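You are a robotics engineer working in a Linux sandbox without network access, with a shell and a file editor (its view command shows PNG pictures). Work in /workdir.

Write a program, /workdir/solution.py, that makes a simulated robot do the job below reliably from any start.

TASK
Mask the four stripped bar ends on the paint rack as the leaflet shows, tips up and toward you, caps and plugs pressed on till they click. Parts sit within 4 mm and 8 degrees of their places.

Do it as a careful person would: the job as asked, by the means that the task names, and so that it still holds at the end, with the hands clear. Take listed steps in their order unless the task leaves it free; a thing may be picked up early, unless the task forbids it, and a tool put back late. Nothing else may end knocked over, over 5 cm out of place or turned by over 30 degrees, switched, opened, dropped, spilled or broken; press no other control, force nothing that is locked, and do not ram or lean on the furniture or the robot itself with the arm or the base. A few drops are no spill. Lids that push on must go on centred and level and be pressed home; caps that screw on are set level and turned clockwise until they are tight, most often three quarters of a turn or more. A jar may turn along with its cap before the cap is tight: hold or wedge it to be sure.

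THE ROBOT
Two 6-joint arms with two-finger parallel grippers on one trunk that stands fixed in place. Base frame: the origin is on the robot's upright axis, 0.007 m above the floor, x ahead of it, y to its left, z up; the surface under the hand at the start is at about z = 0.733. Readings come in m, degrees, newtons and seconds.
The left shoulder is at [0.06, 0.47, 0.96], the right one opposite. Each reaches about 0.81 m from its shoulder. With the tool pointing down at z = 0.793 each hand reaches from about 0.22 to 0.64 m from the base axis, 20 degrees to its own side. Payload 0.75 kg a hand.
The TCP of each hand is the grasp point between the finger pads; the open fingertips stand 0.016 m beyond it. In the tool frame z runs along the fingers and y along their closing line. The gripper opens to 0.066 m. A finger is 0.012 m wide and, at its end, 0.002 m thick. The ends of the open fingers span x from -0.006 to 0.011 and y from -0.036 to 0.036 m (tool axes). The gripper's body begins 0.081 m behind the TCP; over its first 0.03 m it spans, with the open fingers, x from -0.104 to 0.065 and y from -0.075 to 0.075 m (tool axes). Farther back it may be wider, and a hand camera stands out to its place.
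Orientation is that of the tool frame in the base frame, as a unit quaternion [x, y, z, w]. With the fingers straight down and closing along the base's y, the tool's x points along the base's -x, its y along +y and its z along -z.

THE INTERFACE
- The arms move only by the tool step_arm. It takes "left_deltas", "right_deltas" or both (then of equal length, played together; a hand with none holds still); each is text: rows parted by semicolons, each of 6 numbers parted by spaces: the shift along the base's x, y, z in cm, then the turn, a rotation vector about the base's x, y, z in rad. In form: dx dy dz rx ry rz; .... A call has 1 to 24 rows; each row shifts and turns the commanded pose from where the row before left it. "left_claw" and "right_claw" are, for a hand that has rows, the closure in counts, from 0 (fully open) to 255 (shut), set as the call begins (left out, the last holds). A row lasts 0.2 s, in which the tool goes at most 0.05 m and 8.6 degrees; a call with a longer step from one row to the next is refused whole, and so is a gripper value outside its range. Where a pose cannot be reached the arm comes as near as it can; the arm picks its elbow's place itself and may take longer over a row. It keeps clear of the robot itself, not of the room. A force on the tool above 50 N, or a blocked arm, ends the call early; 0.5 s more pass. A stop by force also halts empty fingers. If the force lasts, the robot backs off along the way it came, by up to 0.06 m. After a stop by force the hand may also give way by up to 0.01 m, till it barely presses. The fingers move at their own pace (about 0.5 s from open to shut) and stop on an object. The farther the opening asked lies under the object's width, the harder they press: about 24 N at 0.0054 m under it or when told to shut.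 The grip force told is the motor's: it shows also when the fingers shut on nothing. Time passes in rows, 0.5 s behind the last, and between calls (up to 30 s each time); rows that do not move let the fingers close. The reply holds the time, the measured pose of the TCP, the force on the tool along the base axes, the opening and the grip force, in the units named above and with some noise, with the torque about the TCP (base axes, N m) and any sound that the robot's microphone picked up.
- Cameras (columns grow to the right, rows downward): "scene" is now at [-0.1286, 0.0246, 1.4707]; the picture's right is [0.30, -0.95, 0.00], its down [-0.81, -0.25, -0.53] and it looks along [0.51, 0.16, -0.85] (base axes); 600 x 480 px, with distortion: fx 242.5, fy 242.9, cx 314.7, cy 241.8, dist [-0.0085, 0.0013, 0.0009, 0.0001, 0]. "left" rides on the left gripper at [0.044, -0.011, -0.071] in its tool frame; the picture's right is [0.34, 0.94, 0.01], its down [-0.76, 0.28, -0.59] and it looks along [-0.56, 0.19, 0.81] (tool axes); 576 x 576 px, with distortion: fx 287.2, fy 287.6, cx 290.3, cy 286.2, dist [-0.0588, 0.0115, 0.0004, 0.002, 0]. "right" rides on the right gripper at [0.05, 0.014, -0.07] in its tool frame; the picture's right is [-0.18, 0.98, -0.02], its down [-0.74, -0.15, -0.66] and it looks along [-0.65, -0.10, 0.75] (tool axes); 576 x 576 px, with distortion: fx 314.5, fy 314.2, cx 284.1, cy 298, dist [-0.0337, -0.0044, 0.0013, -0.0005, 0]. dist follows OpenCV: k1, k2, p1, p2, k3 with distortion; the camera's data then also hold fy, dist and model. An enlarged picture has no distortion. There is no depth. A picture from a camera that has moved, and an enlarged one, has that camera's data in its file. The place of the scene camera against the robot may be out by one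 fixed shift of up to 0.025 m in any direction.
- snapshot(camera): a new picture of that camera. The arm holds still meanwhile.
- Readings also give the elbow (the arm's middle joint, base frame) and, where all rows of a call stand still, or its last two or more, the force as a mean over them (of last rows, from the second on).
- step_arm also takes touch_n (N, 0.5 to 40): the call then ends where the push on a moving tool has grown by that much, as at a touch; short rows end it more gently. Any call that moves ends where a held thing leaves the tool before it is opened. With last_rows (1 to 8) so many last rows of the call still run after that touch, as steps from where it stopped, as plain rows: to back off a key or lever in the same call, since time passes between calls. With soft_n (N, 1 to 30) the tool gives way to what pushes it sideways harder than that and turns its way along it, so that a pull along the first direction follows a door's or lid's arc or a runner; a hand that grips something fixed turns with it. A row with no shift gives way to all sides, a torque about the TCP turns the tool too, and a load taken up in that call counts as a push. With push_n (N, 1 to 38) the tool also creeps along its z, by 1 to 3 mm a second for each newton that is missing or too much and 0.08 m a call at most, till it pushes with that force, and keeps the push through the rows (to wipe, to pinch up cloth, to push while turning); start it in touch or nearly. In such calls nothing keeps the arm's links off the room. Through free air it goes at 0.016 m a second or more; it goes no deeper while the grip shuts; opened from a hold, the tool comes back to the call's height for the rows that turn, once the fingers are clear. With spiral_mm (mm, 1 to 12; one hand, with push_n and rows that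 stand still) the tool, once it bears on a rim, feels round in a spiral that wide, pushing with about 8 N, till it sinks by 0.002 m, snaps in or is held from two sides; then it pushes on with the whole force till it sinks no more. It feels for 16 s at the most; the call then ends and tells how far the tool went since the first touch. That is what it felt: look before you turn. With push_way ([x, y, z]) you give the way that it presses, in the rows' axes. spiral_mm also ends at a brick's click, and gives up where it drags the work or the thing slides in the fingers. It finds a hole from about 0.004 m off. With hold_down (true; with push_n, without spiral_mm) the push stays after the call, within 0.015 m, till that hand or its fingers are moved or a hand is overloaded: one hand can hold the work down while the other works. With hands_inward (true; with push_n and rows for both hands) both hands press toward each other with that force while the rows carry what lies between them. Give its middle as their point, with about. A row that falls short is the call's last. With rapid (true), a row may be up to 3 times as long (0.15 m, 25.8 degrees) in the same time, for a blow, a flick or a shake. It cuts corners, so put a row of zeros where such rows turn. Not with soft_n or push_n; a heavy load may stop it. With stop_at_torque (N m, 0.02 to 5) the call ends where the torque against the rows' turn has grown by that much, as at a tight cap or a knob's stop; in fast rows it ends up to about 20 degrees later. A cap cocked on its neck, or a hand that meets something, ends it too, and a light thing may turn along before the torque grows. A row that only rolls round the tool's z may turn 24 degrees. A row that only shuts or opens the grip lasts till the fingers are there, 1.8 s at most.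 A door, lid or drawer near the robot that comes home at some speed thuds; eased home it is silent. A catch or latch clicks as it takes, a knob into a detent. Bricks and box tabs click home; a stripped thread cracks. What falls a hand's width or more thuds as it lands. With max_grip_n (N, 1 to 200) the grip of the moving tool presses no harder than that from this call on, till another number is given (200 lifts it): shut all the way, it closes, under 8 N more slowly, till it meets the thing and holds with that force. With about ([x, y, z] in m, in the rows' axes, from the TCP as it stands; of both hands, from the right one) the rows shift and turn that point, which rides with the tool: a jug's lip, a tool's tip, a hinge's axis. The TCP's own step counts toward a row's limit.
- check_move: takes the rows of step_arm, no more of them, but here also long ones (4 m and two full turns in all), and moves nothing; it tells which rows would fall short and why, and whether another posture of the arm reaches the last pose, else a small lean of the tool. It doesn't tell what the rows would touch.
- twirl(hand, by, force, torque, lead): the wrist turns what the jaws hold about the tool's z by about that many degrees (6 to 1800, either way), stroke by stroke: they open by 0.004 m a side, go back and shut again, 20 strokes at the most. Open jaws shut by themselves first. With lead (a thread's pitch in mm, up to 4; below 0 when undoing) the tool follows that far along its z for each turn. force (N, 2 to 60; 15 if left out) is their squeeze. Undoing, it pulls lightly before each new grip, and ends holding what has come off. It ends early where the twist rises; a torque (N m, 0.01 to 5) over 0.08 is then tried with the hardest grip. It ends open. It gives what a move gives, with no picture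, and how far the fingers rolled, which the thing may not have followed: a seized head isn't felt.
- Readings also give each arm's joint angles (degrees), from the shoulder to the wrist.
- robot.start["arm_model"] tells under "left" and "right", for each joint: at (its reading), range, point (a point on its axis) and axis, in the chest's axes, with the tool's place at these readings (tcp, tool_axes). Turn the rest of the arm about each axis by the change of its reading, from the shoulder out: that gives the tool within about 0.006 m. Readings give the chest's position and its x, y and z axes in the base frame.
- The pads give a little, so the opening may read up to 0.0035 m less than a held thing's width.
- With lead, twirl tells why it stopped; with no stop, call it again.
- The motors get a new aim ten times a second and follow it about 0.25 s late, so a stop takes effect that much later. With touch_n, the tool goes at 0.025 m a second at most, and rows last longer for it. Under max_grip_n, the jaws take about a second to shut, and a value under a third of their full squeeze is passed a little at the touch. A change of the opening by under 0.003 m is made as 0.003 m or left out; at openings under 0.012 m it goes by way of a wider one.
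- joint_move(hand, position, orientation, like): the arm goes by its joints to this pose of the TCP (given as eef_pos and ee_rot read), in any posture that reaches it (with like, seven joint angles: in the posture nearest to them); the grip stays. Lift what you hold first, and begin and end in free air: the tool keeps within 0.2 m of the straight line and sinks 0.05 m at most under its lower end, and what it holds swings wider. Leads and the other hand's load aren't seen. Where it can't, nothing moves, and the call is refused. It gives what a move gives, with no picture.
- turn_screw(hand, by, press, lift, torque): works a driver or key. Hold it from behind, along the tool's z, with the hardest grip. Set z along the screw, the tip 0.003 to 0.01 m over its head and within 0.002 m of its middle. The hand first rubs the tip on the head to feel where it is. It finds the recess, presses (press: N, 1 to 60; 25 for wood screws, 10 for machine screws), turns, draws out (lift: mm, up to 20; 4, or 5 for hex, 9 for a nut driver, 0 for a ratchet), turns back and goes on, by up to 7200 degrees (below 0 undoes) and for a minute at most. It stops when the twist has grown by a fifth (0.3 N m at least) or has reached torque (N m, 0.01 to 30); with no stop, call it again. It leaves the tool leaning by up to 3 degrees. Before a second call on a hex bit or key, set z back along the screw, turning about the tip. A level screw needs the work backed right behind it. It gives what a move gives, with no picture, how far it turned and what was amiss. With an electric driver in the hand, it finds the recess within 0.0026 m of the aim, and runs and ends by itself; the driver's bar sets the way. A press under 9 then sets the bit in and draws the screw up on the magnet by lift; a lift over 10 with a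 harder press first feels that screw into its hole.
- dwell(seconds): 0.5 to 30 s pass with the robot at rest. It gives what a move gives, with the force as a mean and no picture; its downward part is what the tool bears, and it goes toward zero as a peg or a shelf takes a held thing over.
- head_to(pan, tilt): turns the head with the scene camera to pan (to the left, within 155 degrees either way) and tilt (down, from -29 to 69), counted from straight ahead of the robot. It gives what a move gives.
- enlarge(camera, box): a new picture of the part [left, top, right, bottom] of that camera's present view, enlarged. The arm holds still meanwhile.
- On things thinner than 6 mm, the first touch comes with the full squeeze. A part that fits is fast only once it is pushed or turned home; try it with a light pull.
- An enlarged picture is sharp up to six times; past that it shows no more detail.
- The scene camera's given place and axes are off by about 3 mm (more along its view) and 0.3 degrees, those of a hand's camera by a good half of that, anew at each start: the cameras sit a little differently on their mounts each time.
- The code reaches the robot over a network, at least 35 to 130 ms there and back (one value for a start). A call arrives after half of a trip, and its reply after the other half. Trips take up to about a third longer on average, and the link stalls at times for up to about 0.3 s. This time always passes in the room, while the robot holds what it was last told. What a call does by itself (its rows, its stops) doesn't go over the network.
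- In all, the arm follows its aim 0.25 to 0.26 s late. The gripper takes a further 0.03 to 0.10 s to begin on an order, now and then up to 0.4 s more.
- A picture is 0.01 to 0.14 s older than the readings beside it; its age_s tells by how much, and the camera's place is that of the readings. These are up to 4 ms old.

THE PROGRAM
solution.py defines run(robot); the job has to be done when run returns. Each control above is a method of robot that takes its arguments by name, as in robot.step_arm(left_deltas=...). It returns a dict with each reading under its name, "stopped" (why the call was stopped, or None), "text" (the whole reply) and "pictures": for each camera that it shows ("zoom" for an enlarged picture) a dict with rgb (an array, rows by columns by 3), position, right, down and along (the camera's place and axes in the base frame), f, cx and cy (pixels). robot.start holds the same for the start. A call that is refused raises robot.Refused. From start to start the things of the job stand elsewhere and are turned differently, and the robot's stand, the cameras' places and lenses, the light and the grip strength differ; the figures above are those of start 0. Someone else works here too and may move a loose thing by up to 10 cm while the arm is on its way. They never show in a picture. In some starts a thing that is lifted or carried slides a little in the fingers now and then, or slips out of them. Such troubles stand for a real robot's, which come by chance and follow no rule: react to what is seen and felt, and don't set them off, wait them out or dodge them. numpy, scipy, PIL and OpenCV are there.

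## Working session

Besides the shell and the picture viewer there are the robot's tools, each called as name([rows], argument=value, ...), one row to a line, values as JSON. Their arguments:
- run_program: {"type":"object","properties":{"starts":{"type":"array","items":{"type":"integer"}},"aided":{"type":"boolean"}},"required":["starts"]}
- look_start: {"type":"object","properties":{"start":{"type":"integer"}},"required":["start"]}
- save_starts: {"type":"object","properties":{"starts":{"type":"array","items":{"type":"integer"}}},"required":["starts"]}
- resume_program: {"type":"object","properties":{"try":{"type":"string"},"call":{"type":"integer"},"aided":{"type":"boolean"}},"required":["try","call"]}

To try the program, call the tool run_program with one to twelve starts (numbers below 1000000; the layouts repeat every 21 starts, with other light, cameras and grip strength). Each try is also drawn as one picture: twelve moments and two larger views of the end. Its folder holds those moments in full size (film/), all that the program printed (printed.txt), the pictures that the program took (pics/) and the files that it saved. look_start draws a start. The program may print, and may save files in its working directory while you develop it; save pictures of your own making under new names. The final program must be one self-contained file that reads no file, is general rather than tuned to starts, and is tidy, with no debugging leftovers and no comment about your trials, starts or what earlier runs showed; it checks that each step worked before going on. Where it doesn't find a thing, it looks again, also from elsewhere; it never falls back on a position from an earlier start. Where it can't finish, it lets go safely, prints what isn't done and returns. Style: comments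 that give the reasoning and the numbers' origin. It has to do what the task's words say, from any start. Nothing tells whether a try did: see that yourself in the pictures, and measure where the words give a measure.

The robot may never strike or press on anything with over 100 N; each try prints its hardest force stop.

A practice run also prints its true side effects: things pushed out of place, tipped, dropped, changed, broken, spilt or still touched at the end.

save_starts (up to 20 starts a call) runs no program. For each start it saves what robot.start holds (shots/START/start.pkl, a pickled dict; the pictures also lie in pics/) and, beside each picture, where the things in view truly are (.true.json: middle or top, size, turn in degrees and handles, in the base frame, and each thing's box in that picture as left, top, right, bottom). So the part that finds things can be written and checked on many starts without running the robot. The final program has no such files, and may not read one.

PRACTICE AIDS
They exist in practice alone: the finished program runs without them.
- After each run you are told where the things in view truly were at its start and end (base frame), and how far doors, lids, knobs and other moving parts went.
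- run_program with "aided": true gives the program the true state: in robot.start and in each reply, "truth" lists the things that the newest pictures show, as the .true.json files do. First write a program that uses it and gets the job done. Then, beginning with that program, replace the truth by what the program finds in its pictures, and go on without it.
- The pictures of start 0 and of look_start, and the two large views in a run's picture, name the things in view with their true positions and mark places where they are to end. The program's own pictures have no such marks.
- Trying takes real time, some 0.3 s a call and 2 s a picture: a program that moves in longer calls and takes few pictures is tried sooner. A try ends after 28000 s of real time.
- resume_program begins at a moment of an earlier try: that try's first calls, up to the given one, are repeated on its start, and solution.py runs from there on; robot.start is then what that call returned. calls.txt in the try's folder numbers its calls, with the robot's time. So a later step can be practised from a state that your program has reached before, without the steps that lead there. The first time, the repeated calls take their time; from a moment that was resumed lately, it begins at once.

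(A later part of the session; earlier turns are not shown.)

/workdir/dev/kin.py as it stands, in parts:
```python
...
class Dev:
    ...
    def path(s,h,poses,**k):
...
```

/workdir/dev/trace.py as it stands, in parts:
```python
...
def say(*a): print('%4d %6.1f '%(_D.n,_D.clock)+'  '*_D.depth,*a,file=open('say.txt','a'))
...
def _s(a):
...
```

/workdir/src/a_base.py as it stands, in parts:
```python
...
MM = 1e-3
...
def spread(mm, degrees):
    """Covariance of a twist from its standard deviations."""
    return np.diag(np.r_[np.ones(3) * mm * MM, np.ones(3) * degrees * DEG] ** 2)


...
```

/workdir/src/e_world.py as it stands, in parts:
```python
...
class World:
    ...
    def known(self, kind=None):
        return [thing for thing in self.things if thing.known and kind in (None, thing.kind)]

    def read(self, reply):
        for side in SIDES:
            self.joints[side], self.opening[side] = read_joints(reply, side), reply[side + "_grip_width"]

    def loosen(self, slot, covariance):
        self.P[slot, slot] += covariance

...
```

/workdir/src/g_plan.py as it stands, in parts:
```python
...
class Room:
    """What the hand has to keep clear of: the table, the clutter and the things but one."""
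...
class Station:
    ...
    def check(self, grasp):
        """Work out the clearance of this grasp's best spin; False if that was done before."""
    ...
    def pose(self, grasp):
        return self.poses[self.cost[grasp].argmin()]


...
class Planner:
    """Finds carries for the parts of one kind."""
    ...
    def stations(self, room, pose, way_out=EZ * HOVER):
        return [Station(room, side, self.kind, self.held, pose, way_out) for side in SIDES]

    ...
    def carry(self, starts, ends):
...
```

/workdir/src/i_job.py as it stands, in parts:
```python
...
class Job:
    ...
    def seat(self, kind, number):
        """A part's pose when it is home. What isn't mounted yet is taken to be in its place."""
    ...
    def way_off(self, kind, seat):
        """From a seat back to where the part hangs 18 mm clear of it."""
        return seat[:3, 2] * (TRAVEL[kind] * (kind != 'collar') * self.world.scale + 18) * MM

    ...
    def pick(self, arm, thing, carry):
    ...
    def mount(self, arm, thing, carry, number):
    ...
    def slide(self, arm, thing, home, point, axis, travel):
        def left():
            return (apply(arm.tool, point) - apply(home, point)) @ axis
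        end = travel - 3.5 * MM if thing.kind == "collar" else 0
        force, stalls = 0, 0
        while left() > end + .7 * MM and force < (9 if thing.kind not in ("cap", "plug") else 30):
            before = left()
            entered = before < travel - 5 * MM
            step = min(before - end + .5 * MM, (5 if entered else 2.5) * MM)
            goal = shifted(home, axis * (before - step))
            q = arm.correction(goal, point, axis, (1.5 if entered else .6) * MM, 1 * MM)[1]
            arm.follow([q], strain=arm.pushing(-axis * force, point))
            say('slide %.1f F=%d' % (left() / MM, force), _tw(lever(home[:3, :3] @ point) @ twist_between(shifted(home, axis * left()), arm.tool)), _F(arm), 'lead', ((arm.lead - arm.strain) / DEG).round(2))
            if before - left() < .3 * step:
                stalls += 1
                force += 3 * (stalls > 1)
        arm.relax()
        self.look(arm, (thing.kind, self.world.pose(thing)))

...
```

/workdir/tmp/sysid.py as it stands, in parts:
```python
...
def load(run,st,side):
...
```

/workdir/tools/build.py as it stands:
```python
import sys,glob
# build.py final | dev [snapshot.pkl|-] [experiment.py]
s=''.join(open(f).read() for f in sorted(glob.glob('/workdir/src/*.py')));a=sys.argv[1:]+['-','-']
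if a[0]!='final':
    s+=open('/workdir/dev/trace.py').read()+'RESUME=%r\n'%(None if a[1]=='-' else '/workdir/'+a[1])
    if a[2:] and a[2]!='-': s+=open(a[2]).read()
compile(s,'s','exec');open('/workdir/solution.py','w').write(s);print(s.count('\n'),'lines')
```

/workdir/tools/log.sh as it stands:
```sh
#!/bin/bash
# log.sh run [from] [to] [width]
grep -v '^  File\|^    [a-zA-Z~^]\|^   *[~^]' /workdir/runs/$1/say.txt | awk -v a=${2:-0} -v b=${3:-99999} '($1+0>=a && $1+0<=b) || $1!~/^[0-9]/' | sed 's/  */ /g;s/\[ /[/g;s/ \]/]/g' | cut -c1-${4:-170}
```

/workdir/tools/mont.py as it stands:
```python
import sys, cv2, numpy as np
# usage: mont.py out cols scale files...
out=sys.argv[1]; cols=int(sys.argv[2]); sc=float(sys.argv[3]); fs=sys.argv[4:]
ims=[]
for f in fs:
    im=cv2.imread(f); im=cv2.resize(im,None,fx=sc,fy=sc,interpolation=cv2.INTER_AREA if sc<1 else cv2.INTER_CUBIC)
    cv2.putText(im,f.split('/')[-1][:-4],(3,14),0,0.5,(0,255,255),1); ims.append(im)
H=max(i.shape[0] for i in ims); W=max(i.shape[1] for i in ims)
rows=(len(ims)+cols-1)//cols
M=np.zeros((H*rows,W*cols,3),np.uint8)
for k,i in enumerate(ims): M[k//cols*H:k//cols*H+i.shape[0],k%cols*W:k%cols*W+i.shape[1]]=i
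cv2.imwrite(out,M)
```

```bash
cd /workdir && tools/log.sh 012_start3 166 226 150 | grep -v "travel\|pick \|mount "; echo ...; tools/log.sh 012_start3 227 400 220| grep "PLAN\|moved\|grip\|MISS" | sed 's/see.*wob [^|]*//' ; ls runs/012_start3/o*.jpg | tr '\n' ' ' | sed 's/runs.012_start3.//g'
```

```text
 166 0.0 PLAN (collar2,carry(right 1.4 pitch 24 from [0.362 -0.318 0.749] to [0.592 -0.15 0.833]),1) cpu 0.3
 169 237.6 see right collar2:80/1 wob [0.1 -0. -0.2] [-0. -0. 0.]
 170 239.5 line [0.3678 -0.307 0.8062] [0.5 1.8 0.9] [0.3 -0.4 0.1] F [-5.1 -3.5 5.2] w 16.0/0.1
 170 239.5 settle 0 [0.5 1.8 0.9] [0.3 -0.4 0.1] q [41. 15. 129. -42. 34. 106.]
 171 241.9 line [0.3678 -0.307 0.7722] [-0.7 -1.7 -1.4] [0.1 0.4 0.1] F [2. 3.6 5.4] w 16.0/0.1
 173 244.2 settle 2 [0.1 -0.3 0.7] [-0.1 -0.4 0.1] q [41. 22. 129. -50. 30. 115.]
 174 245.4 grip -0.3 F [-4.7 -2.7 7.2] w 3.2/21.3
 175 247.8 line [0.3683 -0.3065 0.8185] [0.5 -0.7 -1.4] [0.2 0.1 -0.3] F [-1.4 -2.3 -9.7] w 3.2/21.2
 176 247.8 see right collar2:81/0 wob [0.1 -0.1 -0.3] [-0. -0. 0.] | collar2 moved [0.5 -0.3 -0.6] [0.5 0.4 -0.]
 178 253.3 see right spindle1:78/2 collar2:81/0 spindle0:83/2 spindle2:76/2 wob [0. -0.1 -0.] [0. 0. -0.] | collar2 moved [0. -0. -0.] [-0. 0. 0.]
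 179 255.0 line [0.585 -0.1392 0.8658] [-0.2 0.3 1.1] [0. -0.1 0.4] F [16.5 11.3 -2.6] w 3.2/21.1
 179 255.0 settle 0 [-0.2 0.3 1.1] [0. -0.1 0.4] q [32. 43. 64. 0. 47. 0.]
 180 255.0 see right spindle1:74/2 collar2:80/0 spindle0:83/2 spindle2:72/1 wob [-0.1 -0. -0.2] [0. 0. -0.] | collar2 moved [0. 0. -0.] [-0.1 -0. 0.]
 186 262.4 settle 6 [0.5 -0.4 -0.2] [-0.1 -0.2 -0.2] q [32. 44. 65. 0. 46. 0.]
 187 263.6 slide 38.8 F=0 [0.1 -0.4 -0.] [-0.1 0. -0.2] F [0.9 1.5 5.3] w 3.2/21.1 lead [-0.01 1.23 -0.03 0.23 -0.15 -0.32]
 188 264.8 slide 37.1 F=0 [0.7 0.3 0.] [0. -0.1 -0.3] F [0.8 1.2 5.8] w 3.2/20.9 lead [-0.01 1.28 -0.01 0.15 0.01 -0.32]
 189 266.0 slide 33.4 F=0 [-1.1 -0.7 -0.] [-0.5 0.5 0.2] F [-9.1 -5.9 3.8] w 3.2/20.3 lead [0.01 1.06 -0.01 0.02 -0.11 0.26]
 191 267.1 see right spindle0:79/4 collar2:76/2 spindle2:78/4 wob [0.2 0.4 -0.] [-0. 0.1 0.] | collar2 moved [-0. -0. -0.1] [0.1 0.2 -0.]
 192 268.5 grip 15.7 F [-7.3 -3.2 1.7] w 15.0/0.0
 193 270.2 line [0.5818 -0.1355 0.8698] [0.6 -2.8 -2.8] [-0.3 0.2 0.1] F [-2.6 -0.8 -6.9] w 15.2/0.1
 194 270.2 see right collar2:84/0 spindle2:71/2 spindle0:79/4 wob [0.2 0.3 -0.] [0. 0. -0.]
 194 270.2 PLAN (collar1,carry(right 1.4 pitch 32 from [0.497 -0.029 0.75] to [0.6 -0.092 0.833]),2) cpu 0.1
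 196 272.9 see right collar1:79/1 wob [0. 0.2 -0.2] [0. 0. -0.]
 197 274.8 line [0.5069 -0.0368 0.8067] [0.5 -0.3 -0.7] [-0. 0.3 -0.1] F [-13.9 -12. 4.6] w 15.2/0.0
 197 274.8 settle 0 [0.5 -0.3 -0.7] [-0. 0.3 -0.1] q [41. 47. 72. 19. 32. -33.]
 198 277.1 line [0.5069 -0.0368 0.7727] [0.4 -0.1 1.2] [0.1 -0.3 -0.1] F [5.7 3.4 4.7] w 15.2/0.1
 201 280.7 settle 3 [-0. 0.6 -0.6] [0.5 -0.1 0.2] q [41. 51. 73. 23. 28. -37.]
 202 281.9 grip -0.3 F [-9.7 -6.8 4.6] w 4.8/21.2
 203 284.2 line [0.507 -0.0363 0.8161] [1.5 0.8 1.5] [0.1 -0.1 -0.1] F [8. 6.3 -6.2] w 4.6/20.8
 204 284.2 see right collar1:74/1 cap2:90/1 bar0:70/5 wob [0.1 0.2 -0.2] [0. -0.1 -0.] | collar1 moved [-1. 0.2 0.1] [-0.4 0. 0.7]
 206 287.2 see right bar1:70/3 spindle3:83/0 collar1:74/0 spindle0:80/2 collar2:81/0 spindle2:92/1 wob [-0.1 -0.2 -0.1] [0. 0. 0.] | collar1 moved [-0
 207 289.1 line [0.6049 -0.104 0.8626] [0.7 -1. -0.8] [0.1 0.3 -0.5] F [6.3 3.6 5.3] w 4.6/21.3
 207 289.1 settle 0 [0.7 -1. -0.8] [0.1 0.3 -0.5] q [34. 48. 59. -3. 41. 4.]
 208 289.1 see right spindle3:83/0 collar1:74/0 bar1:69/2 spindle0:81/2 collar2:89/1 wob [0.1 0.1 0.1] [0.1 0. 0.] | collar1 moved [-0. 0. 0.1] [-0.1 
 210 291.7 settle 2 [0.6 -0.5 -0.7] [-0.2 0.4 -0.3] q [35. 48. 59. -4. 41. 5.]
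 211 292.8 slide 40.3 F=0 [0.5 1.3 0.] [0.1 0. 0.3] F [7. 4. 4.4] w 4.6/20.9 lead [-0.03 0.98 0.66 -0.13 -0.16 0.27]
 212 294.0 slide 40.0 F=0 [0.6 1.4 0.] [0.1 -0. 0.3] F [-0.2 0.4 5.4] w 4.6/20.6 lead [-0. 1.41 0.02 -0.38 0.48 0.41]
 213 295.2 slide 36.5 F=3 [-1.1 -0.9 -0.] [-0.6 0.6 0.2] F [-7.8 -6.1 3.3] w 4.6/21.2 lead [-0. 1.24 0.03 -0.06 -0.25 0.31]
 215 296.4 see right spindle3:84/1 collar1:75/8 spindle0:83/6 wob [0.3 0. -0.] [0.1 0. 0.] | collar1 moved [-0.1 0. -0.] [-0.3 0. 0.1]
 216 297.7 grip 15.7 F [5.2 2. 4.3] w 15.2/0.1
 217 299.5 line [0.6074 -0.1075 0.8703] [-3.9 5.1 -0.1] [0.2 0.3 0.6] F [-3.3 -1.3 -8.2] w 15.6/0.2
 218 299.5 see right collar1:81/0 spindle3:80/1 spindle0:73/0 wob [0.4 0.1 -0.1] [0.1 0. 0.]
 218 299.5 PLAN (collar3,carry(right 1.1 pitch 16 from [0.42 -0.231 0.75] to [0.584 -0.207 0.833]),0) cpu 0.0
 220 304.1 see right collar3:85/0 wob [0.1 -0. -0.] [0. -0. 0.]
 221 306.2 line [0.4208 -0.2189 0.8059] [0.3 0.4 0.5] [0.1 -0.3 0.1] F [4. 3.3 5.1] w 15.6/0.0
 221 306.2 settle 0 [0.3 0.4 0.5] [0.1 -0.3 0.1] q [39. 25. 109. -18. 35. 53.]
 222 308.5 line [0.4208 -0.2189 0.7719] [-0.6 -0.3 -0.1] [-0.1 0. 0.] F [2.8 2.6 4.8] w 15.6/0.1
 225 312.1 settle 3 [-0.9 -0.3 0.3] [-0. 0.1 -0.1] q [39. 30. 110. -20. 30. 56.]
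 226 313.2 grip -0.3 F [-1.9 -1.8 -1.8] w 5.4/20.4
<run_path>.Mishap: no way to carry the bar

...
 228 315.6 | collar3 moved [-0.7 0.4 -0.] [-0.2 0.4 -0.2]
 230 319.8 | collar3 moved [0. 0. -0.1] [0. 0.1 0.]
 232 321.7 | collar3 moved [0. 0. -0.] [-0. 0.1 0.]
 237 326.6 | collar3 moved [0. 0. -0.] [0. -0.1 0.]
 238 328.3 grip 15.7 F [1.1 1.5 3.2] w 15.0/0.1
 240 330.1 PLAN (collar0,carry(right 1.9 pitch 40 from [0.395 0.135 0.75] to [0.608 -0.035 0.833]),3) cpu 0.0
 246 340.8 grip -0.3 F [-2.4 -6.7 3.] w 4.6/21.1
 248 343.1 | collar0 moved [-0.3 -0.1 -0.] [-0.4 -0.4 0.3]
 250 346.7 | collar0 moved [0. 0. 0.1] [-0. -0.1 0.]
 252 348.6 | collar0 moved [0. 0. 0.] [0. -0. -0.]
 262 359.6 | collar0 moved [0. 0. 0.] [0.1 -0.1 -0.1]
 263 361.3 grip 15.7 F [0. -0.5 0.3] w 15.6/0.0
 265 363.1 PLAN (bar2,carry(right 1.1 pitch 16 from [0.55 -0.285 0.75] to [0.592 -0.15 0.802]),1) cpu 0.2
 273 377.1 grip 12.7 F [-3.8 -1.9 2.3] w 19.8/20.8
 275 379.4 | bar2 moved [-0.2 -0. -0.1] [-0.4 -0. 0.2]
 277 383.6 | bar2 moved [-0. -0. -0.1] [0. -0. 0.]
 281 387.9 | bar2 moved [-0. -0. -0.] [0. -0. 0.]
 297 405.8 
 298 408.0 grip 30.7 F [8.1 6.4 1.5] w 30.8/0.1
 300 410.4 PLAN (bar3,carry(right 1.1 pitch 8 from [0.532 -0.376 0.75] to [0.583 -0.207 0.802]),0) cpu 0.2
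 305 420.1 grip 12.7 F [-4.9 -1.2 4.9] w 19.6/20.6
 307 422.4 | bar3 moved [-0.1 0.3 -0.3] [0.4 0.1 -0.4]
 309 426.4 | bar3 moved [0.2 0. -0.3] [-0. 0. -0.]
 311 428.4 | bar3 moved [0.1 0. -0.1] [0. 0. -0.]
 325 444.0 | bar3 moved [-0.1 -0.1 0.3] [-0. 0.1 0.1]
 326 445.9 grip 30.7 F [4.5 2.1 2.2] w 30.8/0.0
 328 448.3 PLAN (bar0,carry(left 4.1 pitch -24 from [0.637 0.111 0.75] to [0.38 0.15 0.75]),None) cpu 0.6
 332 463.3 | bar0 moved [-1. 0.1 -0.] [-0. -0. -0.]
 337 471.5 grip 12.7 F [-7.9 5.8 1.8] w 19.6/21.0
 339 473.9 | bar0 moved [0.6 -0. -0.4] [-0.6 0.5 -0.4]
 341 478.6 | bar0 moved [0. -0.1 -0.] [0.2 0. 0.1]
 344 483.5 grip 30.7 F [-0.1 0.6 3.] w 30.8/0.0
 345 485.9 PLAN (bar0,carry(right 1.8 pitch 32 from [0.381 0.15 0.75] to [0.6 -0.092 0.802]),2) cpu 0.1
 352 502.4 grip 12.7 F [-6.5 -13.6 5.8] w 19.6/20.6
 354 504.8 | bar0 moved [-0.1 0.1 -0.6] [-0.4 -0. 0.1]
 356 508.8 | bar0 moved [0.2 -0. 0.2] [0.1 0.1 -0.
 358 511.0 | bar0 moved [0.1 0. 0.] [0. 0. -0.]
 374 529.0 | bar0 moved [0.1 -0. 0.1] [-0. 0.2 0.]
 375 530.6 grip 30.7 F [3. 2.7 0.2] w 30.8/0.0
o0169.jpg o0176.jpg o0178.jpg o0180.jpg o0191.jpg o0194.jpg o0196.jpg o0204.jpg o0206.jpg o0208.jpg o0215.jpg o0218.jpg o0220.jpg o0228.jpg o0230.jpg o0232.jpg o0237.jpg o0240.jpg o0242.jpg o0248.jpg o0250.jpg o0252.jpg o0262.jpg o0265.jpg o0267.jpg o0275.jpg o0277.jpg o0281.jpg o0297.jpg o0300.jpg o0302.jpg o0307.jpg o0309.jpg o0311.jpg o0325.jpg o0328.jpg o0332.jpg o0339.jpg o0341.jpg o0348.jpg o0354.jpg o0356.jpg o0358.jpg o0374.jpg o0377.jpg 
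```

```bash
cd /workdir && r=runs/012_start3; python tools/mont.py tmp/m.png 4 0.65 $r/o0176.jpg $r/o0191.jpg $r/o0194.jpg $r/o0215.jpg $r/o0267.jpg $r/o0281.jpg $r/o0297.jpg $r/o0332.jpg $r/o0339.jpg $r/o0358.jpg $r/o0374.jpg $r/o0377.jpg; tools/log.sh 012_start3 281 300 150 | grep -v "travel\|pick \|mount "; ls $r/film
```

```text
 281 387.9 see right collar1:84/0 collar0:85/0 collar3:87/0 bar2:70/0 spindle3:86/1 rack2:95/0 cap3:63/1 spindle0:87/1 spindle1:69/0 wob [0.2 -0.1 -0.
 282 389.3 settle 1 [-0.2 -0.3 0.9] [-0.1 0.3 0.3] q [38. 45. 60. -13. 65. 50.]
 283 390.5 slide 33.6 F=0 [1.5 1.4 0.] [0.4 -0.2 -0.] F [-5.1 -4. 1.1] w 19.8/21.4 lead [-0.01 1.39 -0.01 -0.04 0.3 -0.14]
 284 391.7 slide 30.2 F=0 [-0.1 -0.5 -0.] [-0.1 0.3 -0.1] F [-10.3 -7.3 1.7] w 19.8/21.2 lead [-0. 1.16 0. 0.08 0.1 -0.14]
 285 392.9 slide 28.2 F=0 [0.2 -0. 0.] [-0.1 0.3 -0.1] F [-10.4 -7.7 1.8] w 19.8/20.5 lead [-0.01 1.31 -0.02 0.14 -0.14 -0.06]
 286 394.0 slide 25.2 F=0 [-0. -0.5 -0.] [-0.2 0.4 -0.1] F [-11.6 -9.2 1.3] w 19.8/21.1 lead [0.02 1.23 -0.06 0.1 -0.2 0.04]
 287 395.2 slide 23.0 F=0 [1.6 1. 0.] [0.2 -0.1 0.1] F [5.9 4.3 4.] w 19.8/21.4 lead [0.01 0.92 1. -0.07 -0.4 0.12]
 288 396.4 slide 20.3 F=0 [1.7 0.2 0.] [0.2 -0.5 0.1] F [-0.1 -0.7 3.] w 19.8/21.3 lead [-0.02 0.97 0.62 0.25 -0.06 -0.11]
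 289 397.6 slide 15.3 F=0 [1.2 -0.3 0.] [0. -0.2 -0.1] F [-12. -8.7 0.8] w 19.8/20.9 lead [0.01 1.18 0.08 0.3 0.33 -0.19]
 290 398.7 slide 12.5 F=0 [1.4 0.8 0.] [0.5 -0.4 0.1] F [5.3 5. 4.6] w 19.8/20.7 lead [0.02 0.99 0.72 0.04 -0.07 0.04]
 291 399.9 slide 7.6 F=0 [0.4 -0.2 0.] [0.2 -0.1 -0.2] F [-11. -8.6 0.8] w 19.8/21.2 lead [-0. 1.26 0.02 0.12 0.26 -0.27]
 292 401.1 slide 3.9 F=0 [1. 0.3 0.] [0.5 -0.3 -0.4] F [-6. -3.8 3.] w 19.8/20.6 lead [0.01 1.45 -0.2 0.04 0.34 -0.6]
 293 402.3 slide 0.8 F=0 [0.7 0.3 0.] [0.3 -0.1 0.] F [-18.2 -13.1 1.7] w 19.8/21.1 lead [0.01 1.4 -0.09 -0.01 0.33 -0.09]
 294 403.5 slide 0.8 F=0 [0.9 0.3 0.] [0.3 -0.1 0.1] F [4.2 3.4 2.8] w 19.8/21.3 lead [0.02 0.94 0.69 -0.03 -0.23 0.04]
 295 404.6 slide -1.5 F=3 [-0.4 0.1 -0.] [0.1 -0.1 0.2] F [11.7 11.2 7.6] w 19.8/20.9 lead [-0.11 0.94 0.15 0.24 0.17 -0.18]
 297 405.8 see right rack2:98/1 spindle3:96/0 spindle0:95/1 cap3:57/1 spindle2:81/5 MISS bar2 wob [-0.1 -0.2 0.4] [-0. 0.1 0.1]
 298 408.0 grip 30.7 F [8.1 6.4 1.5] w 30.8/0.1
 299 410.4 line [0.5435 -0.1424 0.8721] [1.9 0.3 2.4] [0.4 -0.4 -0.2] F [-2.7 -2.8 -9.2] w 30.8/0.1
 300 410.4 see right collar1:86/0 collar3:87/0 spindle0:87/0 rack2:93/1 spindle2:76/4 spindle1:72/0 cap3:59/1 bar2:51/1 spindle3:97/0 wob [0.2 0.1 0.4
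 300 410.4 PLAN (bar3,carry(right 1.1 pitch 8 from [0.532 -0.376 0.75] to [0.583 -0.207 0.802]),0) cpu 0.2
<run_path>.Mishap: no way to carry the bar

00_133s.png
01_148s.png
02_175s.png
03_200s.png
04_222s.png
05_253s.png
06_298s.png
07_334s.png
08_371s.png
09_415s.png
10_491s.png
11_533s.png
```

View /workdir/tmp/m.png

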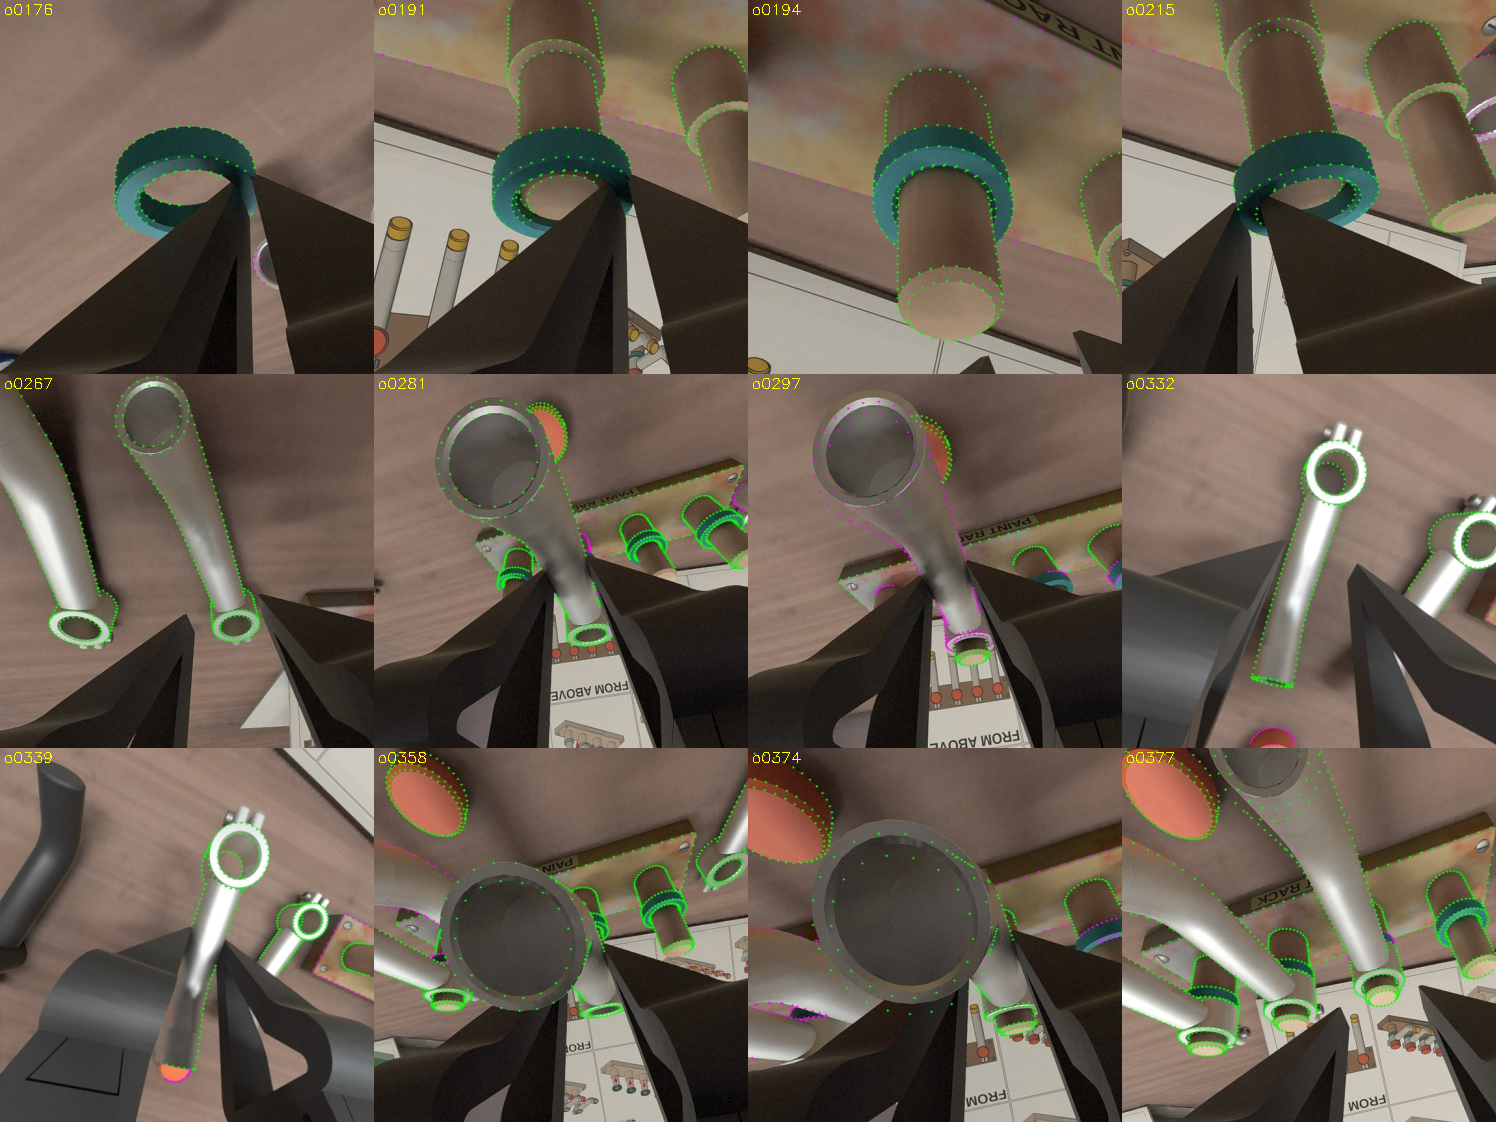

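```bash
cd /workdir && cat > tools/snap.py <<'E'
import sys,pickle,glob;sys.path.insert(0,'/workdir/tools')
def dev():
    g={'RESUME':None}
    for f in sorted(glob.glob('/workdir/src/*.py'))+['/workdir/dev/trace.py']: exec(compile(open(f).read(),f,'exec'),g)
    g['say']=print
    g['snap']=lambda f:g['_restore'](pickle.load(open('/workdir/runs/'+f,'rb')),None)
    g['nm']=g['_nm'];g['G']=g
    return {k:v for k,v in g.items() if not k.startswith('__')}
E
cat > tmp/t1.py <<'E'
import sys;sys.path.insert(0,'/workdir/tools')
from snap import *;globals().update(dev())
J=snap('012_start3/s0377.pkl');W=J.world
b=[t for t in W.known('bar') if t.seat is None][0];room=Room(W,J.clutter,b);P=Planner(room,'bar')
st=P.stations(room,W.pose(b));en=P.stations(room,J.seat('bar',3),J.way_off('bar',J.seat('bar',3)))
for S in st+en[1:]:
    pre=S.cost[:,0].copy()
    for g in range(len(P.held)): S.check(g)
    print(S.side);print(np.where(np.isfinite(pre),np.minimum(S.cost[:,0],99),-1).reshape(10,-1).round().astype(int)[5:] )
print(np.minimum(P.cost['right'],99).reshape(10,-1).round().astype(int)[5:])
E
python tmp/t1.py; python tools/mont.py tmp/m.png 2 1 runs/012_start3/film/11_533s.png runs/010_start3/clutter.png
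```

```text
left
[[-1 -1 -1 -1 -1 -1 -1 -1 -1 -1 -1 -1 -1 -1]
 [-1 -1 -1 -1 -1 -1 -1 -1 -1 -1 -1 -1 99 99]
 [-1 -1 -1 -1 -1 -1 -1 -1 -1 -1 -1  1  1 99]
 [-1 -1 -1 -1 -1 -1 -1 -1 -1 -1 99 99 99 99]
 [-1 -1 -1 -1 -1 -1 -1 -1 -1 99 99 99 -1 99]]
right
[[-1 -1 -1 -1 -1 -1 -1 -1 -1 -1 -1 -1 -1 -1]
 [-1 -1 -1 -1 -1 -1 -1 -1 -1 -1 -1 -1 -1 -1]
 [-1 -1 -1 -1 -1 -1 -1 -1 -1 -1 -1 -1 -1 -1]
 [-1 -1 -1 -1 -1 -1 -1 -1 -1 -1 -1 -1 -1 -1]
 [-1 -1 -1 -1 -1 -1 -1 -1 -1 -1 -1 -1 -1 -1]]
right
[[-1 -1 -1 -1 -1 -1 -1 -1  2 99 99 99 99 99]
 [-1 -1 -1 -1 -1 -1 -1 -1 -1 -1 99 99 99 99]
 [-1 -1 -1 -1 -1 -1 -1 -1 -1 -1 -1 -1 -1 -1]
 [-1 -1 -1 -1 -1 -1 -1 -1 -1 -1 -1 -1 -1 -1]
 [-1 -1 -1 -1 -1 -1 -1 -1 -1 -1 -1 -1 -1 -1]]
[[3 2 1 1 0 0 0 0 0 1 1 2 3 6]
 [3 2 1 0 0 0 0 0 0 0 1 2 3 5]
 [3 1 1 0 0 0 0 0 0 0 1 1 3 5]
 [3 2 1 0 0 0 0 0 0 0 1 2 3 5]
 [3 2 1 1 0 0 0 0 0 1 1 2 3 6]]
```

View /workdir/runs/012_start3/film.png

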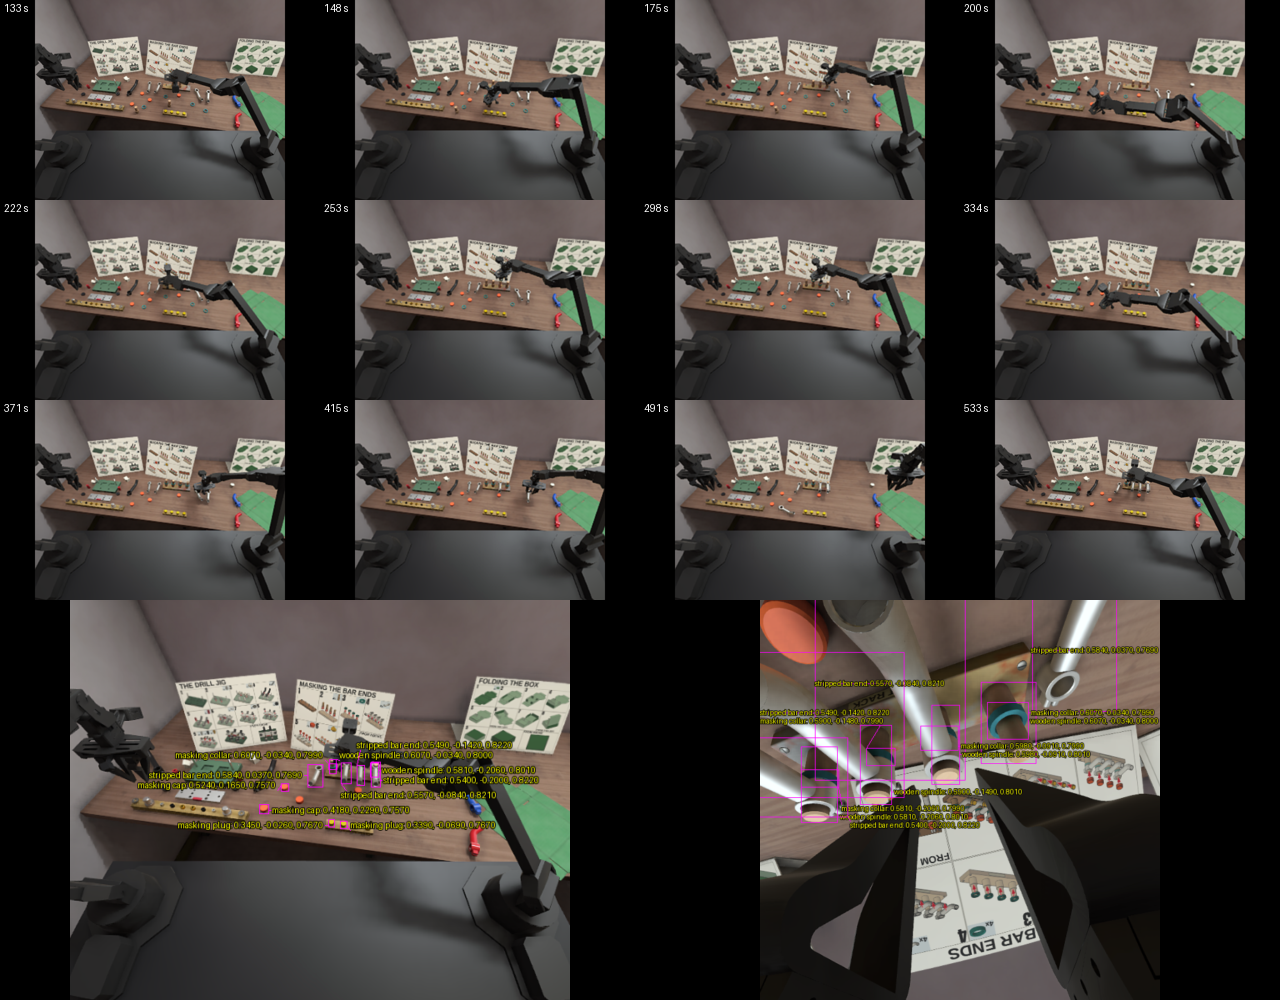

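```bash
cd /workdir && python - <<'E'
p='/workdir/src/i_job.py';s=open(p).read()
s=s.replace('''        end = travel - 3.5 * MM if thing.kind == "collar" else 0
''','''        end = travel - 3.5 * MM if thing.kind == "collar" else -6 * MM if thing.kind in ("cap", "plug") else 0
''')
open(p,'w').write(s)
E
cat > tmp/x1.py <<'E'
def experiment(J):
    W=J.world
    for b in W.known('bar'):
        if b.seat is not None: W.loosen(b.slot,spread(.3,2))
    for kind,ns in (('cap',(0,1)),('plug',(0,1))):
      for n in ns:
        room=Room(W,J.clutter);P=Planner(room,kind);seat=J.seat(kind,n);en=P.stations(room,seat,J.way_off(kind,seat))
        c,t=min(((P.carry(P.stations(Room(W,J.clutter,t),W.pose(t)),en),t) for t in W.known(kind) if t.seat is None),key=lambda e:e[0].cost)
        say('PLAN',_s(c))
        if c.side: J.pick(J.arms[c.side],t,c);J.mount(J.arms[c.side],t,c,n)
E
python tools/build.py dev runs/012_start3/s0377.pkl tmp/x1.py
```

```text
1735 lines
```

resume_program(try="012_start3", call=377)

```text
start 3: the program ran to its end; ended at 657 s after 91 calls; force stops 0; side effects: mk plug is still touched; picture: runs/013_start3/film.png
truly, at the start (base frame, m): wooden spindle middle [0.352, 0.179, 0.784], turned -127.0 degrees; masking collar middle [0.418, -0.23, 0.754], turned 101.0 degrees; stripped bar end middle [0.593, 0.113, 0.769], turned 178.0 degrees; wooden spindle middle [0.496, -0.209, 0.784], turned 159.0 degrees; masking collar middle [0.495, -0.028, 0.754], turned -85.0 degrees; stripped bar end middle [0.584, 0.037, 0.769], turned 164.0 degrees; wooden spindle middle [0.449, -0.447, 0.784], turned 128.0 degrees; masking collar middle [0.361, -0.317, 0.754], turned -163.0 degrees; stripped bar end middle [0.508, -0.291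, 0.769], turned -171.0 degrees; wooden spindle middle [0.405, -0.054, 0.784], turned 26.0 degrees; masking collar middle [0.393, 0.136, 0.754], turned 161.0 degrees; stripped bar end middle [0.491, -0.363, 0.769], turned 164.0 degrees; masking cap middle [0.418, 0.229, 0.757], turned 86.0 degrees; masking plug middle [0.345, -0.026, 0.767], turned -173.0 degrees; masking cap middle [0.524, 0.165, 0.757], turned 59.0 degrees; masking plug middle [0.339, -0.069, 0.767], turned 142.0 degrees
truly, at the end (base frame, m): wooden spindle middle [0.607, -0.034, 0.8], turned -162.0 degrees; masking collar middle [0.582, -0.206, 0.8], turned 146.0 degrees; stripped bar end middle [0.557, -0.084, 0.821], turned 170.0 degrees; wooden spindle middle [0.59, -0.148, 0.801], turned -175.0 degrees; masking collar middle [0.598, -0.091, 0.799], turned -117.0 degrees; stripped bar end middle [0.584, 0.037, 0.769], turned 164.0 degrees; wooden spindle middle [0.598, -0.091, 0.801], turned -53.0 degrees; masking collar middle [0.59, -0.148, 0.8], turned -105.0 degrees; stripped bar end middle [0.549, -0.14, 0.821], turned 170.0 degrees; wooden spindle middle [0.581, -0.206, 0.801], turned 21.0 degrees; masking collar middle [0.607, -0.034, 0.799], turned 138.0 degrees; stripped bar end middle [0.54, -0.201, 0.822], turned 172.0 degrees; masking cap middle [0.418, 0.229, 0.757], turned 86.0 degrees; masking plug middle [0.345, -0.026, 0.767], turned -173.0 degrees; masking cap middle [0.524, 0.165, 0.757], turned 59.0 degrees; masking plug middle [0.339, -0.068, 0.767], turned 142.0 degrees
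  ~~~~~~~~~^^^^^^^^^^^^^^^^^^^^^^^^^^^^^^^^^^^^^^^^
  File "solution.py", line 1289, in send
    raise Mishap("the %s arm was %s" % (self.side, self.reply["stopped"]))
<run_path>.Mishap: the right arm was stopped in row 3 (right hand): the arm was blocked; the commanded pose is now the measured one
```

```bash
cd /workdir && tools/log.sh 013_start3 0 999 400 | grep -v "travel\|pick \|mount \| line\|settle" | sed 's/see.*\(MISS [^ ]*\) wob [^|]*/\1/;s/see.*wob [^|]*/see/;s/lead.*//' | cut -c1-170
```

```text
 377 0.0 PLAN carry(right 1.8 pitch 40 from [0.46 0.096 0.749] to [0.583 -0.207 0.824])
 379 538.6 see
 384 546.2 grip 27.7 F [-11.3 -16.4 4.1] w 29.6/6.1
 386 548.6 see| cap1 moved [-0.2 -0.1 0.1] [-0.1 0.2 0.1]
 388 552.6 see| cap1 moved [-0. -0.1 0.1] [-0.1 -0. 0.1] | bar0 moved [-0.1 0.4 1.3] [-0.1 -1.7 3.1]
 390 554.8 see| cap1 moved [0.2 0. -0.2] [0. 0.1 -0.]
 392 557.4 slide 9.1 F=0 [-0.2 -0.2 -0.] [-0.1 0.3 0.2] F [-6.2 -2.2 3.8] w 30.0/7.3 
 393 558.5 slide 6.0 F=0 [0.3 -0.2 0.] [-0.1 0.2 0.2] F [-4.7 -1.7 4.4] w 30.0/6.7 
 394 559.7 slide 2.7 F=0 [0.2 0. 0.] [-0. 0.3 0.1] F [-5.5 -1.7 5.2] w 30.0/6.3 
 395 560.9 slide 2.6 F=0 [2.4 0.7 0.] [0.2 -0.3 -0.1] F [-2.4 -2.2 7.1] w 30.0/6.7 
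 396 562.1 slide 2.5 F=0 [2.4 0.9 0.] [0.2 -0.3 -0.2] F [-5.5 -1.2 7.1] w 30.0/6.9 
 397 563.3 slide 2.2 F=3 [2.1 0.6 0.] [0. -0.2 -0.1] F [-5.5 -2.7 8.8] w 30.0/7.0 
 398 564.4 slide 2.3 F=6 [2. 1.1 0.] [0.1 -0.3 0.1] F [5.5 1.6 12.8] w 30.0/7.0 
 399 565.6 slide 1.1 F=9 [1.4 0.4 0.] [0.1 0. -0.1] F [1.4 0.5 13.5] w 30.2/7.6 
 400 566.8 slide 0.6 F=12 [1.5 0.3 0.] [0.2 -0.1 0.] F [8.1 0.9 17.] w 30.2/7.6 
 401 568.0 slide -6.1 F=15 [-1.2 -1.4 -0.] [0.3 0.7 -0.1] F [4.5 1.1 16.] w 30.2/7.2 
 403 569.2 MISS cap1
 404 570.4 grip 40.7 F [6.3 0.9 2.] w 40.2/0.0
 406 572.4 see| cap1 moved [-0.4 0.1 2.1] [-0.6 0.1 -0.1]
 406 572.4 PLAN none
 406 572.4 PLAN carry(right 1.2 pitch -8 from [0.328 -0.154 0.754] to [0.483 -0.193 0.827])
 408 577.7 see
 411 583.7 grip 14.8 F [-0.9 -0.4 3.9] w 19.2/11.9
 413 586.0 see| plug0 moved [-0.6 -0. 0.2] [-0.4 -0.1 -0.]
 415 589.8 see| plug0 moved [0.1 -0.1 0.1] [0.2 0.1 0.]
 417 591.8 see| plug0 moved [0. -0. -0.] [0.1 0. 0.]
 422 598.0 slide 11.5 F=0 [-0.2 -1.5 -0.1] [0.4 0.1 0.1] F [-5.2 -3.4 4.4] w 19.6/12.5 
 423 599.1 slide 9.2 F=0 [-1.3 -0.9 -1.6] [0.1 0. 0.5] F [-4.1 -3.4 3.9] w 19.6/12.6 
 424 600.3 slide 7.4 F=0 [-1.1 -1.4 -1.3] [0.4 0.2 0.5] F [-3.4 -2.3 3.6] w 19.6/12.7 
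 425 601.5 slide 4.8 F=0 [-0.7 -2.2 -0.6] [-0.3 -0. -0.3] F [-6.9 -11.9 3.6] w 19.6/12.8 
 426 602.7 slide 0.6 F=0 [-0.6 -1. -0.7] [0. 0. -0.5] F [-9.9 -10. 5.4] w 19.6/12.7 
 427 603.9 slide -0.3 F=0 [-0.3 2.5 -0.8] [0.4 -0.1 0.4] F [-8.1 -0.8 8.9] w 19.6/12.8 
 428 605.1 slide -1.0 F=0 [-0.4 3.7 -1.2] [0.1 0. 0.6] F [-15.9 -9.4 8.] w 19.6/13.4 
 429 606.2 !! None ['heard: snap']
 429 606.2 slide -2.0 F=3 [0.2 3.5 -0.3] [0.5 -0.2 0.4] F [-14.5 2.1 9.1] w 19.6/12.6 
 430 607.4 slide -3.2 F=6 [-0.5 3.6 -1.2] [0.8 0.2 0.4] F [-18.8 9.8 12.4] w 19.6/12.7 
 431 608.6 slide -5.4 F=9 [-0.8 -0.7 -0.9] [0.5 0.5 -0.2] F [-24.8 3.4 13.9] w 20.0/14.2 
 433 609.8 MISS plug0
 434 612.1 grip 30.8 F [0.5 1.1 -0.2] w 30.8/0.0
 436 614.0 see
 436 614.0 PLAN carry(right 1.2 pitch -8 from [0.334 -0.112 0.753] to [0.492 -0.134 0.826])
 438 617.9 see
 443 626.3 grip 14.8 F [-2.5 -2. -0.9] w 19.2/11.9
 445 628.7 see| plug1 moved [-1. -0.1 -0.8] [-0.2 -0.2 -0.1]
 447 632.2 see| plug1 moved [0.1 -0. -0.3] [0.2 0. 0.]
 450 635.4 see| plug1 moved [0. -0. -0.1] [0.1 -0. 0.]
 455 641.5 slide 10.2 F=0 [0.3 -0.3 0.4] [0.4 -0. 0.4] F [-5.4 -5.6 3.2] w 19.6/13.1 
 456 642.7 slide 8.4 F=0 [0.7 1.1 0.7] [0.9 0.1 0.8] F [-2.5 -0.3 3.2] w 19.6/12.4 
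 457 643.8 slide 6.3 F=0 [0.3 1.5 0.1] [0.8 -0.3 0.9] F [-0.2 -1.2 4.2] w 19.6/12.5 
 458 645.0 slide 4.1 F=0 [0.1 0.4 -0.] [0.9 -0.1 0.8] F [-3. -2.8 2.4] w 19.6/13.3 
 459 646.2 slide 0.2 F=0 [-0.1 1.9 -0.5] [0.5 -0.5 0.2] F [-11.9 -13. 5.4] w 19.6/13.1 
 460 647.4 slide -0.3 F=0 [0.5 4.5 -0.2] [0.4 -0.4 0.6] F [-14.5 -11.7 6.8] w 19.6/13.8 
 461 648.5 slide -0.5 F=0 [0.4 6.4 -0.7] [0.7 -0.5 0.9] F [-10.7 -5.6 7.] w 19.6/12.7 
 462 649.7 !! None ['heard: snap']
 462 649.7 slide -2.4 F=3 [-0.2 5.1 -1.2] [0.8 0. 0.9] F [-9.7 8.7 6.8] w 19.8/13.2 
 463 651.0 slide -2.6 F=3 [-0.2 4.2 -1.] [0.5 -0.2 0.6] F [-16.4 -1.2 10.] w 19.6/12.6 
 464 652.2 slide -3.6 F=6 [-0.9 4.6 -2.1] [0.7 0.4 0.8] F [-19.5 8. 9.9] w 19.8/13.2 
 465 653.3 slide -3.8 F=9 [-0.9 4.5 -2.1] [0.7 0.4 0.8] F [-24. 10.4 10.6] w 19.8/13.3 
 466 654.5 slide -3.8 F=12 [-0.9 4.5 -2.1] [0.7 0.4 0.8] F [-27.5 12.6 12.1] w 19.8/13.1 
 467 655.7 slide -3.8 F=15 [-0.9 4.6 -2.] [0.9 0.3 0.7] F [-30.8 15.6 13.] w 19.8/13.2 
 468 657.0 !! stopped in row 3 (right hand): the arm was blocked; the commanded pose is now the measured one ['stops so far: 1', 'stopped in row 3 (right hand): the arm w
 468 657.0 MISHAP the right arm was stopped in row 3 (right hand): the arm was blocked; the commanded pose is now the measured one
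 468 657.0 Traceback (most recent call last):
<run_path>.Mishap: the right arm was stopped in row 3 (right hand): the arm was blocked; the commanded pose is now the measured one

 468 657.0 END cpu 6 real 187
```

```bash
cd /workdir && r=runs/013_start3; python tools/mont.py tmp/m.png 4 0.65 $r/o0386.jpg $r/o0390.jpg $r/o0403.jpg $r/o0406.jpg $r/o0408.jpg $r/o0413.jpg $r/o0415.jpg $r/o0417.jpg $r/o0433.jpg $r/o0436.jpg $r/o0447.jpg $r/o0450.jpg; tools/log.sh 013_start3 0 999 400 | grep "travel\|settle"; tools/log.sh 013_start3 455 468 | grep -o "lead.*"; python - <<'E'
import pickle
L=pickle.load(open('/workdir/runs/013_start3/log.pkl','rb'));print(L[-1][1]);print([ (k,v) for k,v in L[-7][2].items() if not k.startswith(('left','right','text','chest'))])
E
```

```text
 378 538.6 travel right [0.458 0.093 0.816] [-0. -1.4 -1.2] [-0.1 0.2 -0.1] q [54. 56. 56. 9. 29. -12.] cpu 0.0
 380 540.3 settle 0 [0.7 -0.6 -0.6] [-0.3 0. -0.1] q [54. 57. 55. 8. 29. -12.]
 383 545.0 settle 2 [0.4 0.1 0.6] [0.1 -0.1 -0.] q [54. 61. 55. 10. 25. -14.]
 387 552.6 travel right [0.58 -0.21 0.874] [1.9 1. 2.6] [0.6 -0.3 -0.3] q [20. 32. 89. 44. 30. -65.] cpu 0.1
 389 554.8 settle 0 [0.1 -0.9 -0.1] [0. 0. 0.] q [20. 33. 90. 45. 28. -67.]
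 391 556.2 settle 1 [-0.2 -0.4 0.6] [-0.1 0.3 0.1] q [20. 34. 90. 46. 28. -68.]
 407 577.7 travel right [0.331 -0.151 0.828] [-0.8 1.4 1.9] [0.2 -0.2 -0.4] q [50. 29. 95. -0. 64. 0.] cpu 0.0
 409 579.6 settle 0 [0.3 0.3 0.4] [-0.1 0. -0.2] q [50. 30. 95. -0. 63. -0.]
 410 582.0 settle 0 [-0.5 -0.3 0.7] [-0. 0.1 -0.1] q [50. 34. 96. -0. 58. -0.]
 414 589.8 travel right [0.439 -0.182 0.862] [-0.4 -0.3 0.2] [0. 0.5 -0.3] q [56. 28. 107. -70. 54. 28.] cpu 0.0
 416 591.8 settle 0 [-1.1 0.6 -0.3] [0.1 0. 0.2] q [55. 29. 108. -74. 53. 31.]
 421 596.8 settle 4 [-0.9 -0.7 -0.] [0.3 0. 0.3] q [54. 30. 108. -75. 52. 32.]
 437 617.9 travel right [0.337 -0.108 0.827] [-0.5 -1. 0.] [0. -0.2 0.] q [53. 35. 85. 0. 68. 3.] cpu 0.0
 439 619.9 settle 0 [0. 0.1 0.3] [-0.1 -0.1 0.] q [52. 36. 84. 0. 68. 3.]
 442 624.6 settle 2 [-0.1 0.5 0.8] [-0. 0.2 0.1] q [52. 40. 85. 0. 63. 2.]
 446 632.2 travel right [0.448 -0.123 0.861] [-1.3 -1.8 -3.6] [-0.1 0.7 -0.4] q [59. 36. 91. -63. 59. 30.] cpu 0.0
 449 635.4 settle 1 [-0.5 0.4 0.5] [-0. 0.1 -0.] q [58. 37. 90. -63. 59. 30.]
 454 640.3 settle 4 [-0.2 -0.3 -0.1] [0.1 -0.1 0.4] q [58. 38. 90. -64. 58. 30.]
lead [-0.16 0.81 0.03 0.2 -0.35 -0.14]
lead [-0.19 0.84 -0.01 0.44 -0.01 -0.38]
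lead [0. 1.23 0.02 -0.09 0.53 0.03]
lead [-0.19 0.77 -0.01 0.41 -0.14 -0.54]
lead [-0.38 1.18 -0.63 0.64 0.34 -1.01]
lead [-0.73 1.47 -0.58 0.38 -0.06 -0.44]
lead [-0.85 1.34 -0. 0.42 0.08 -0.6]
lead [-0.67 0.88 -0.03 0.38 0.38 -0.58]
lead [-0.67 1.31 0.06 -0.18 0.19 -0.1]
lead [-0.62 0.86 0.02 -0.06 0.23 -0.2]
lead [-0.61 0.85 0.01 -0.16 0.57 -0.22]
lead [-0.6 0.85 0.01 -0.19 0.58 -0.19]
lead [-0.59 0.87 0.01 -0.18 0.61 -0.39]
{'right_deltas': '-0.24 0.51 -0.07 0.011 0.000 0.008;0.85 -1.53 -0.12 -0.013 0.003 -0.028;0.00 0.00 0.00 0.000 0.000 0.000'}
[('stopped', None), ('clock', 649.7), ('head pan, tilt', [0.0, 50.1]), ('heard', 'snap')]
```

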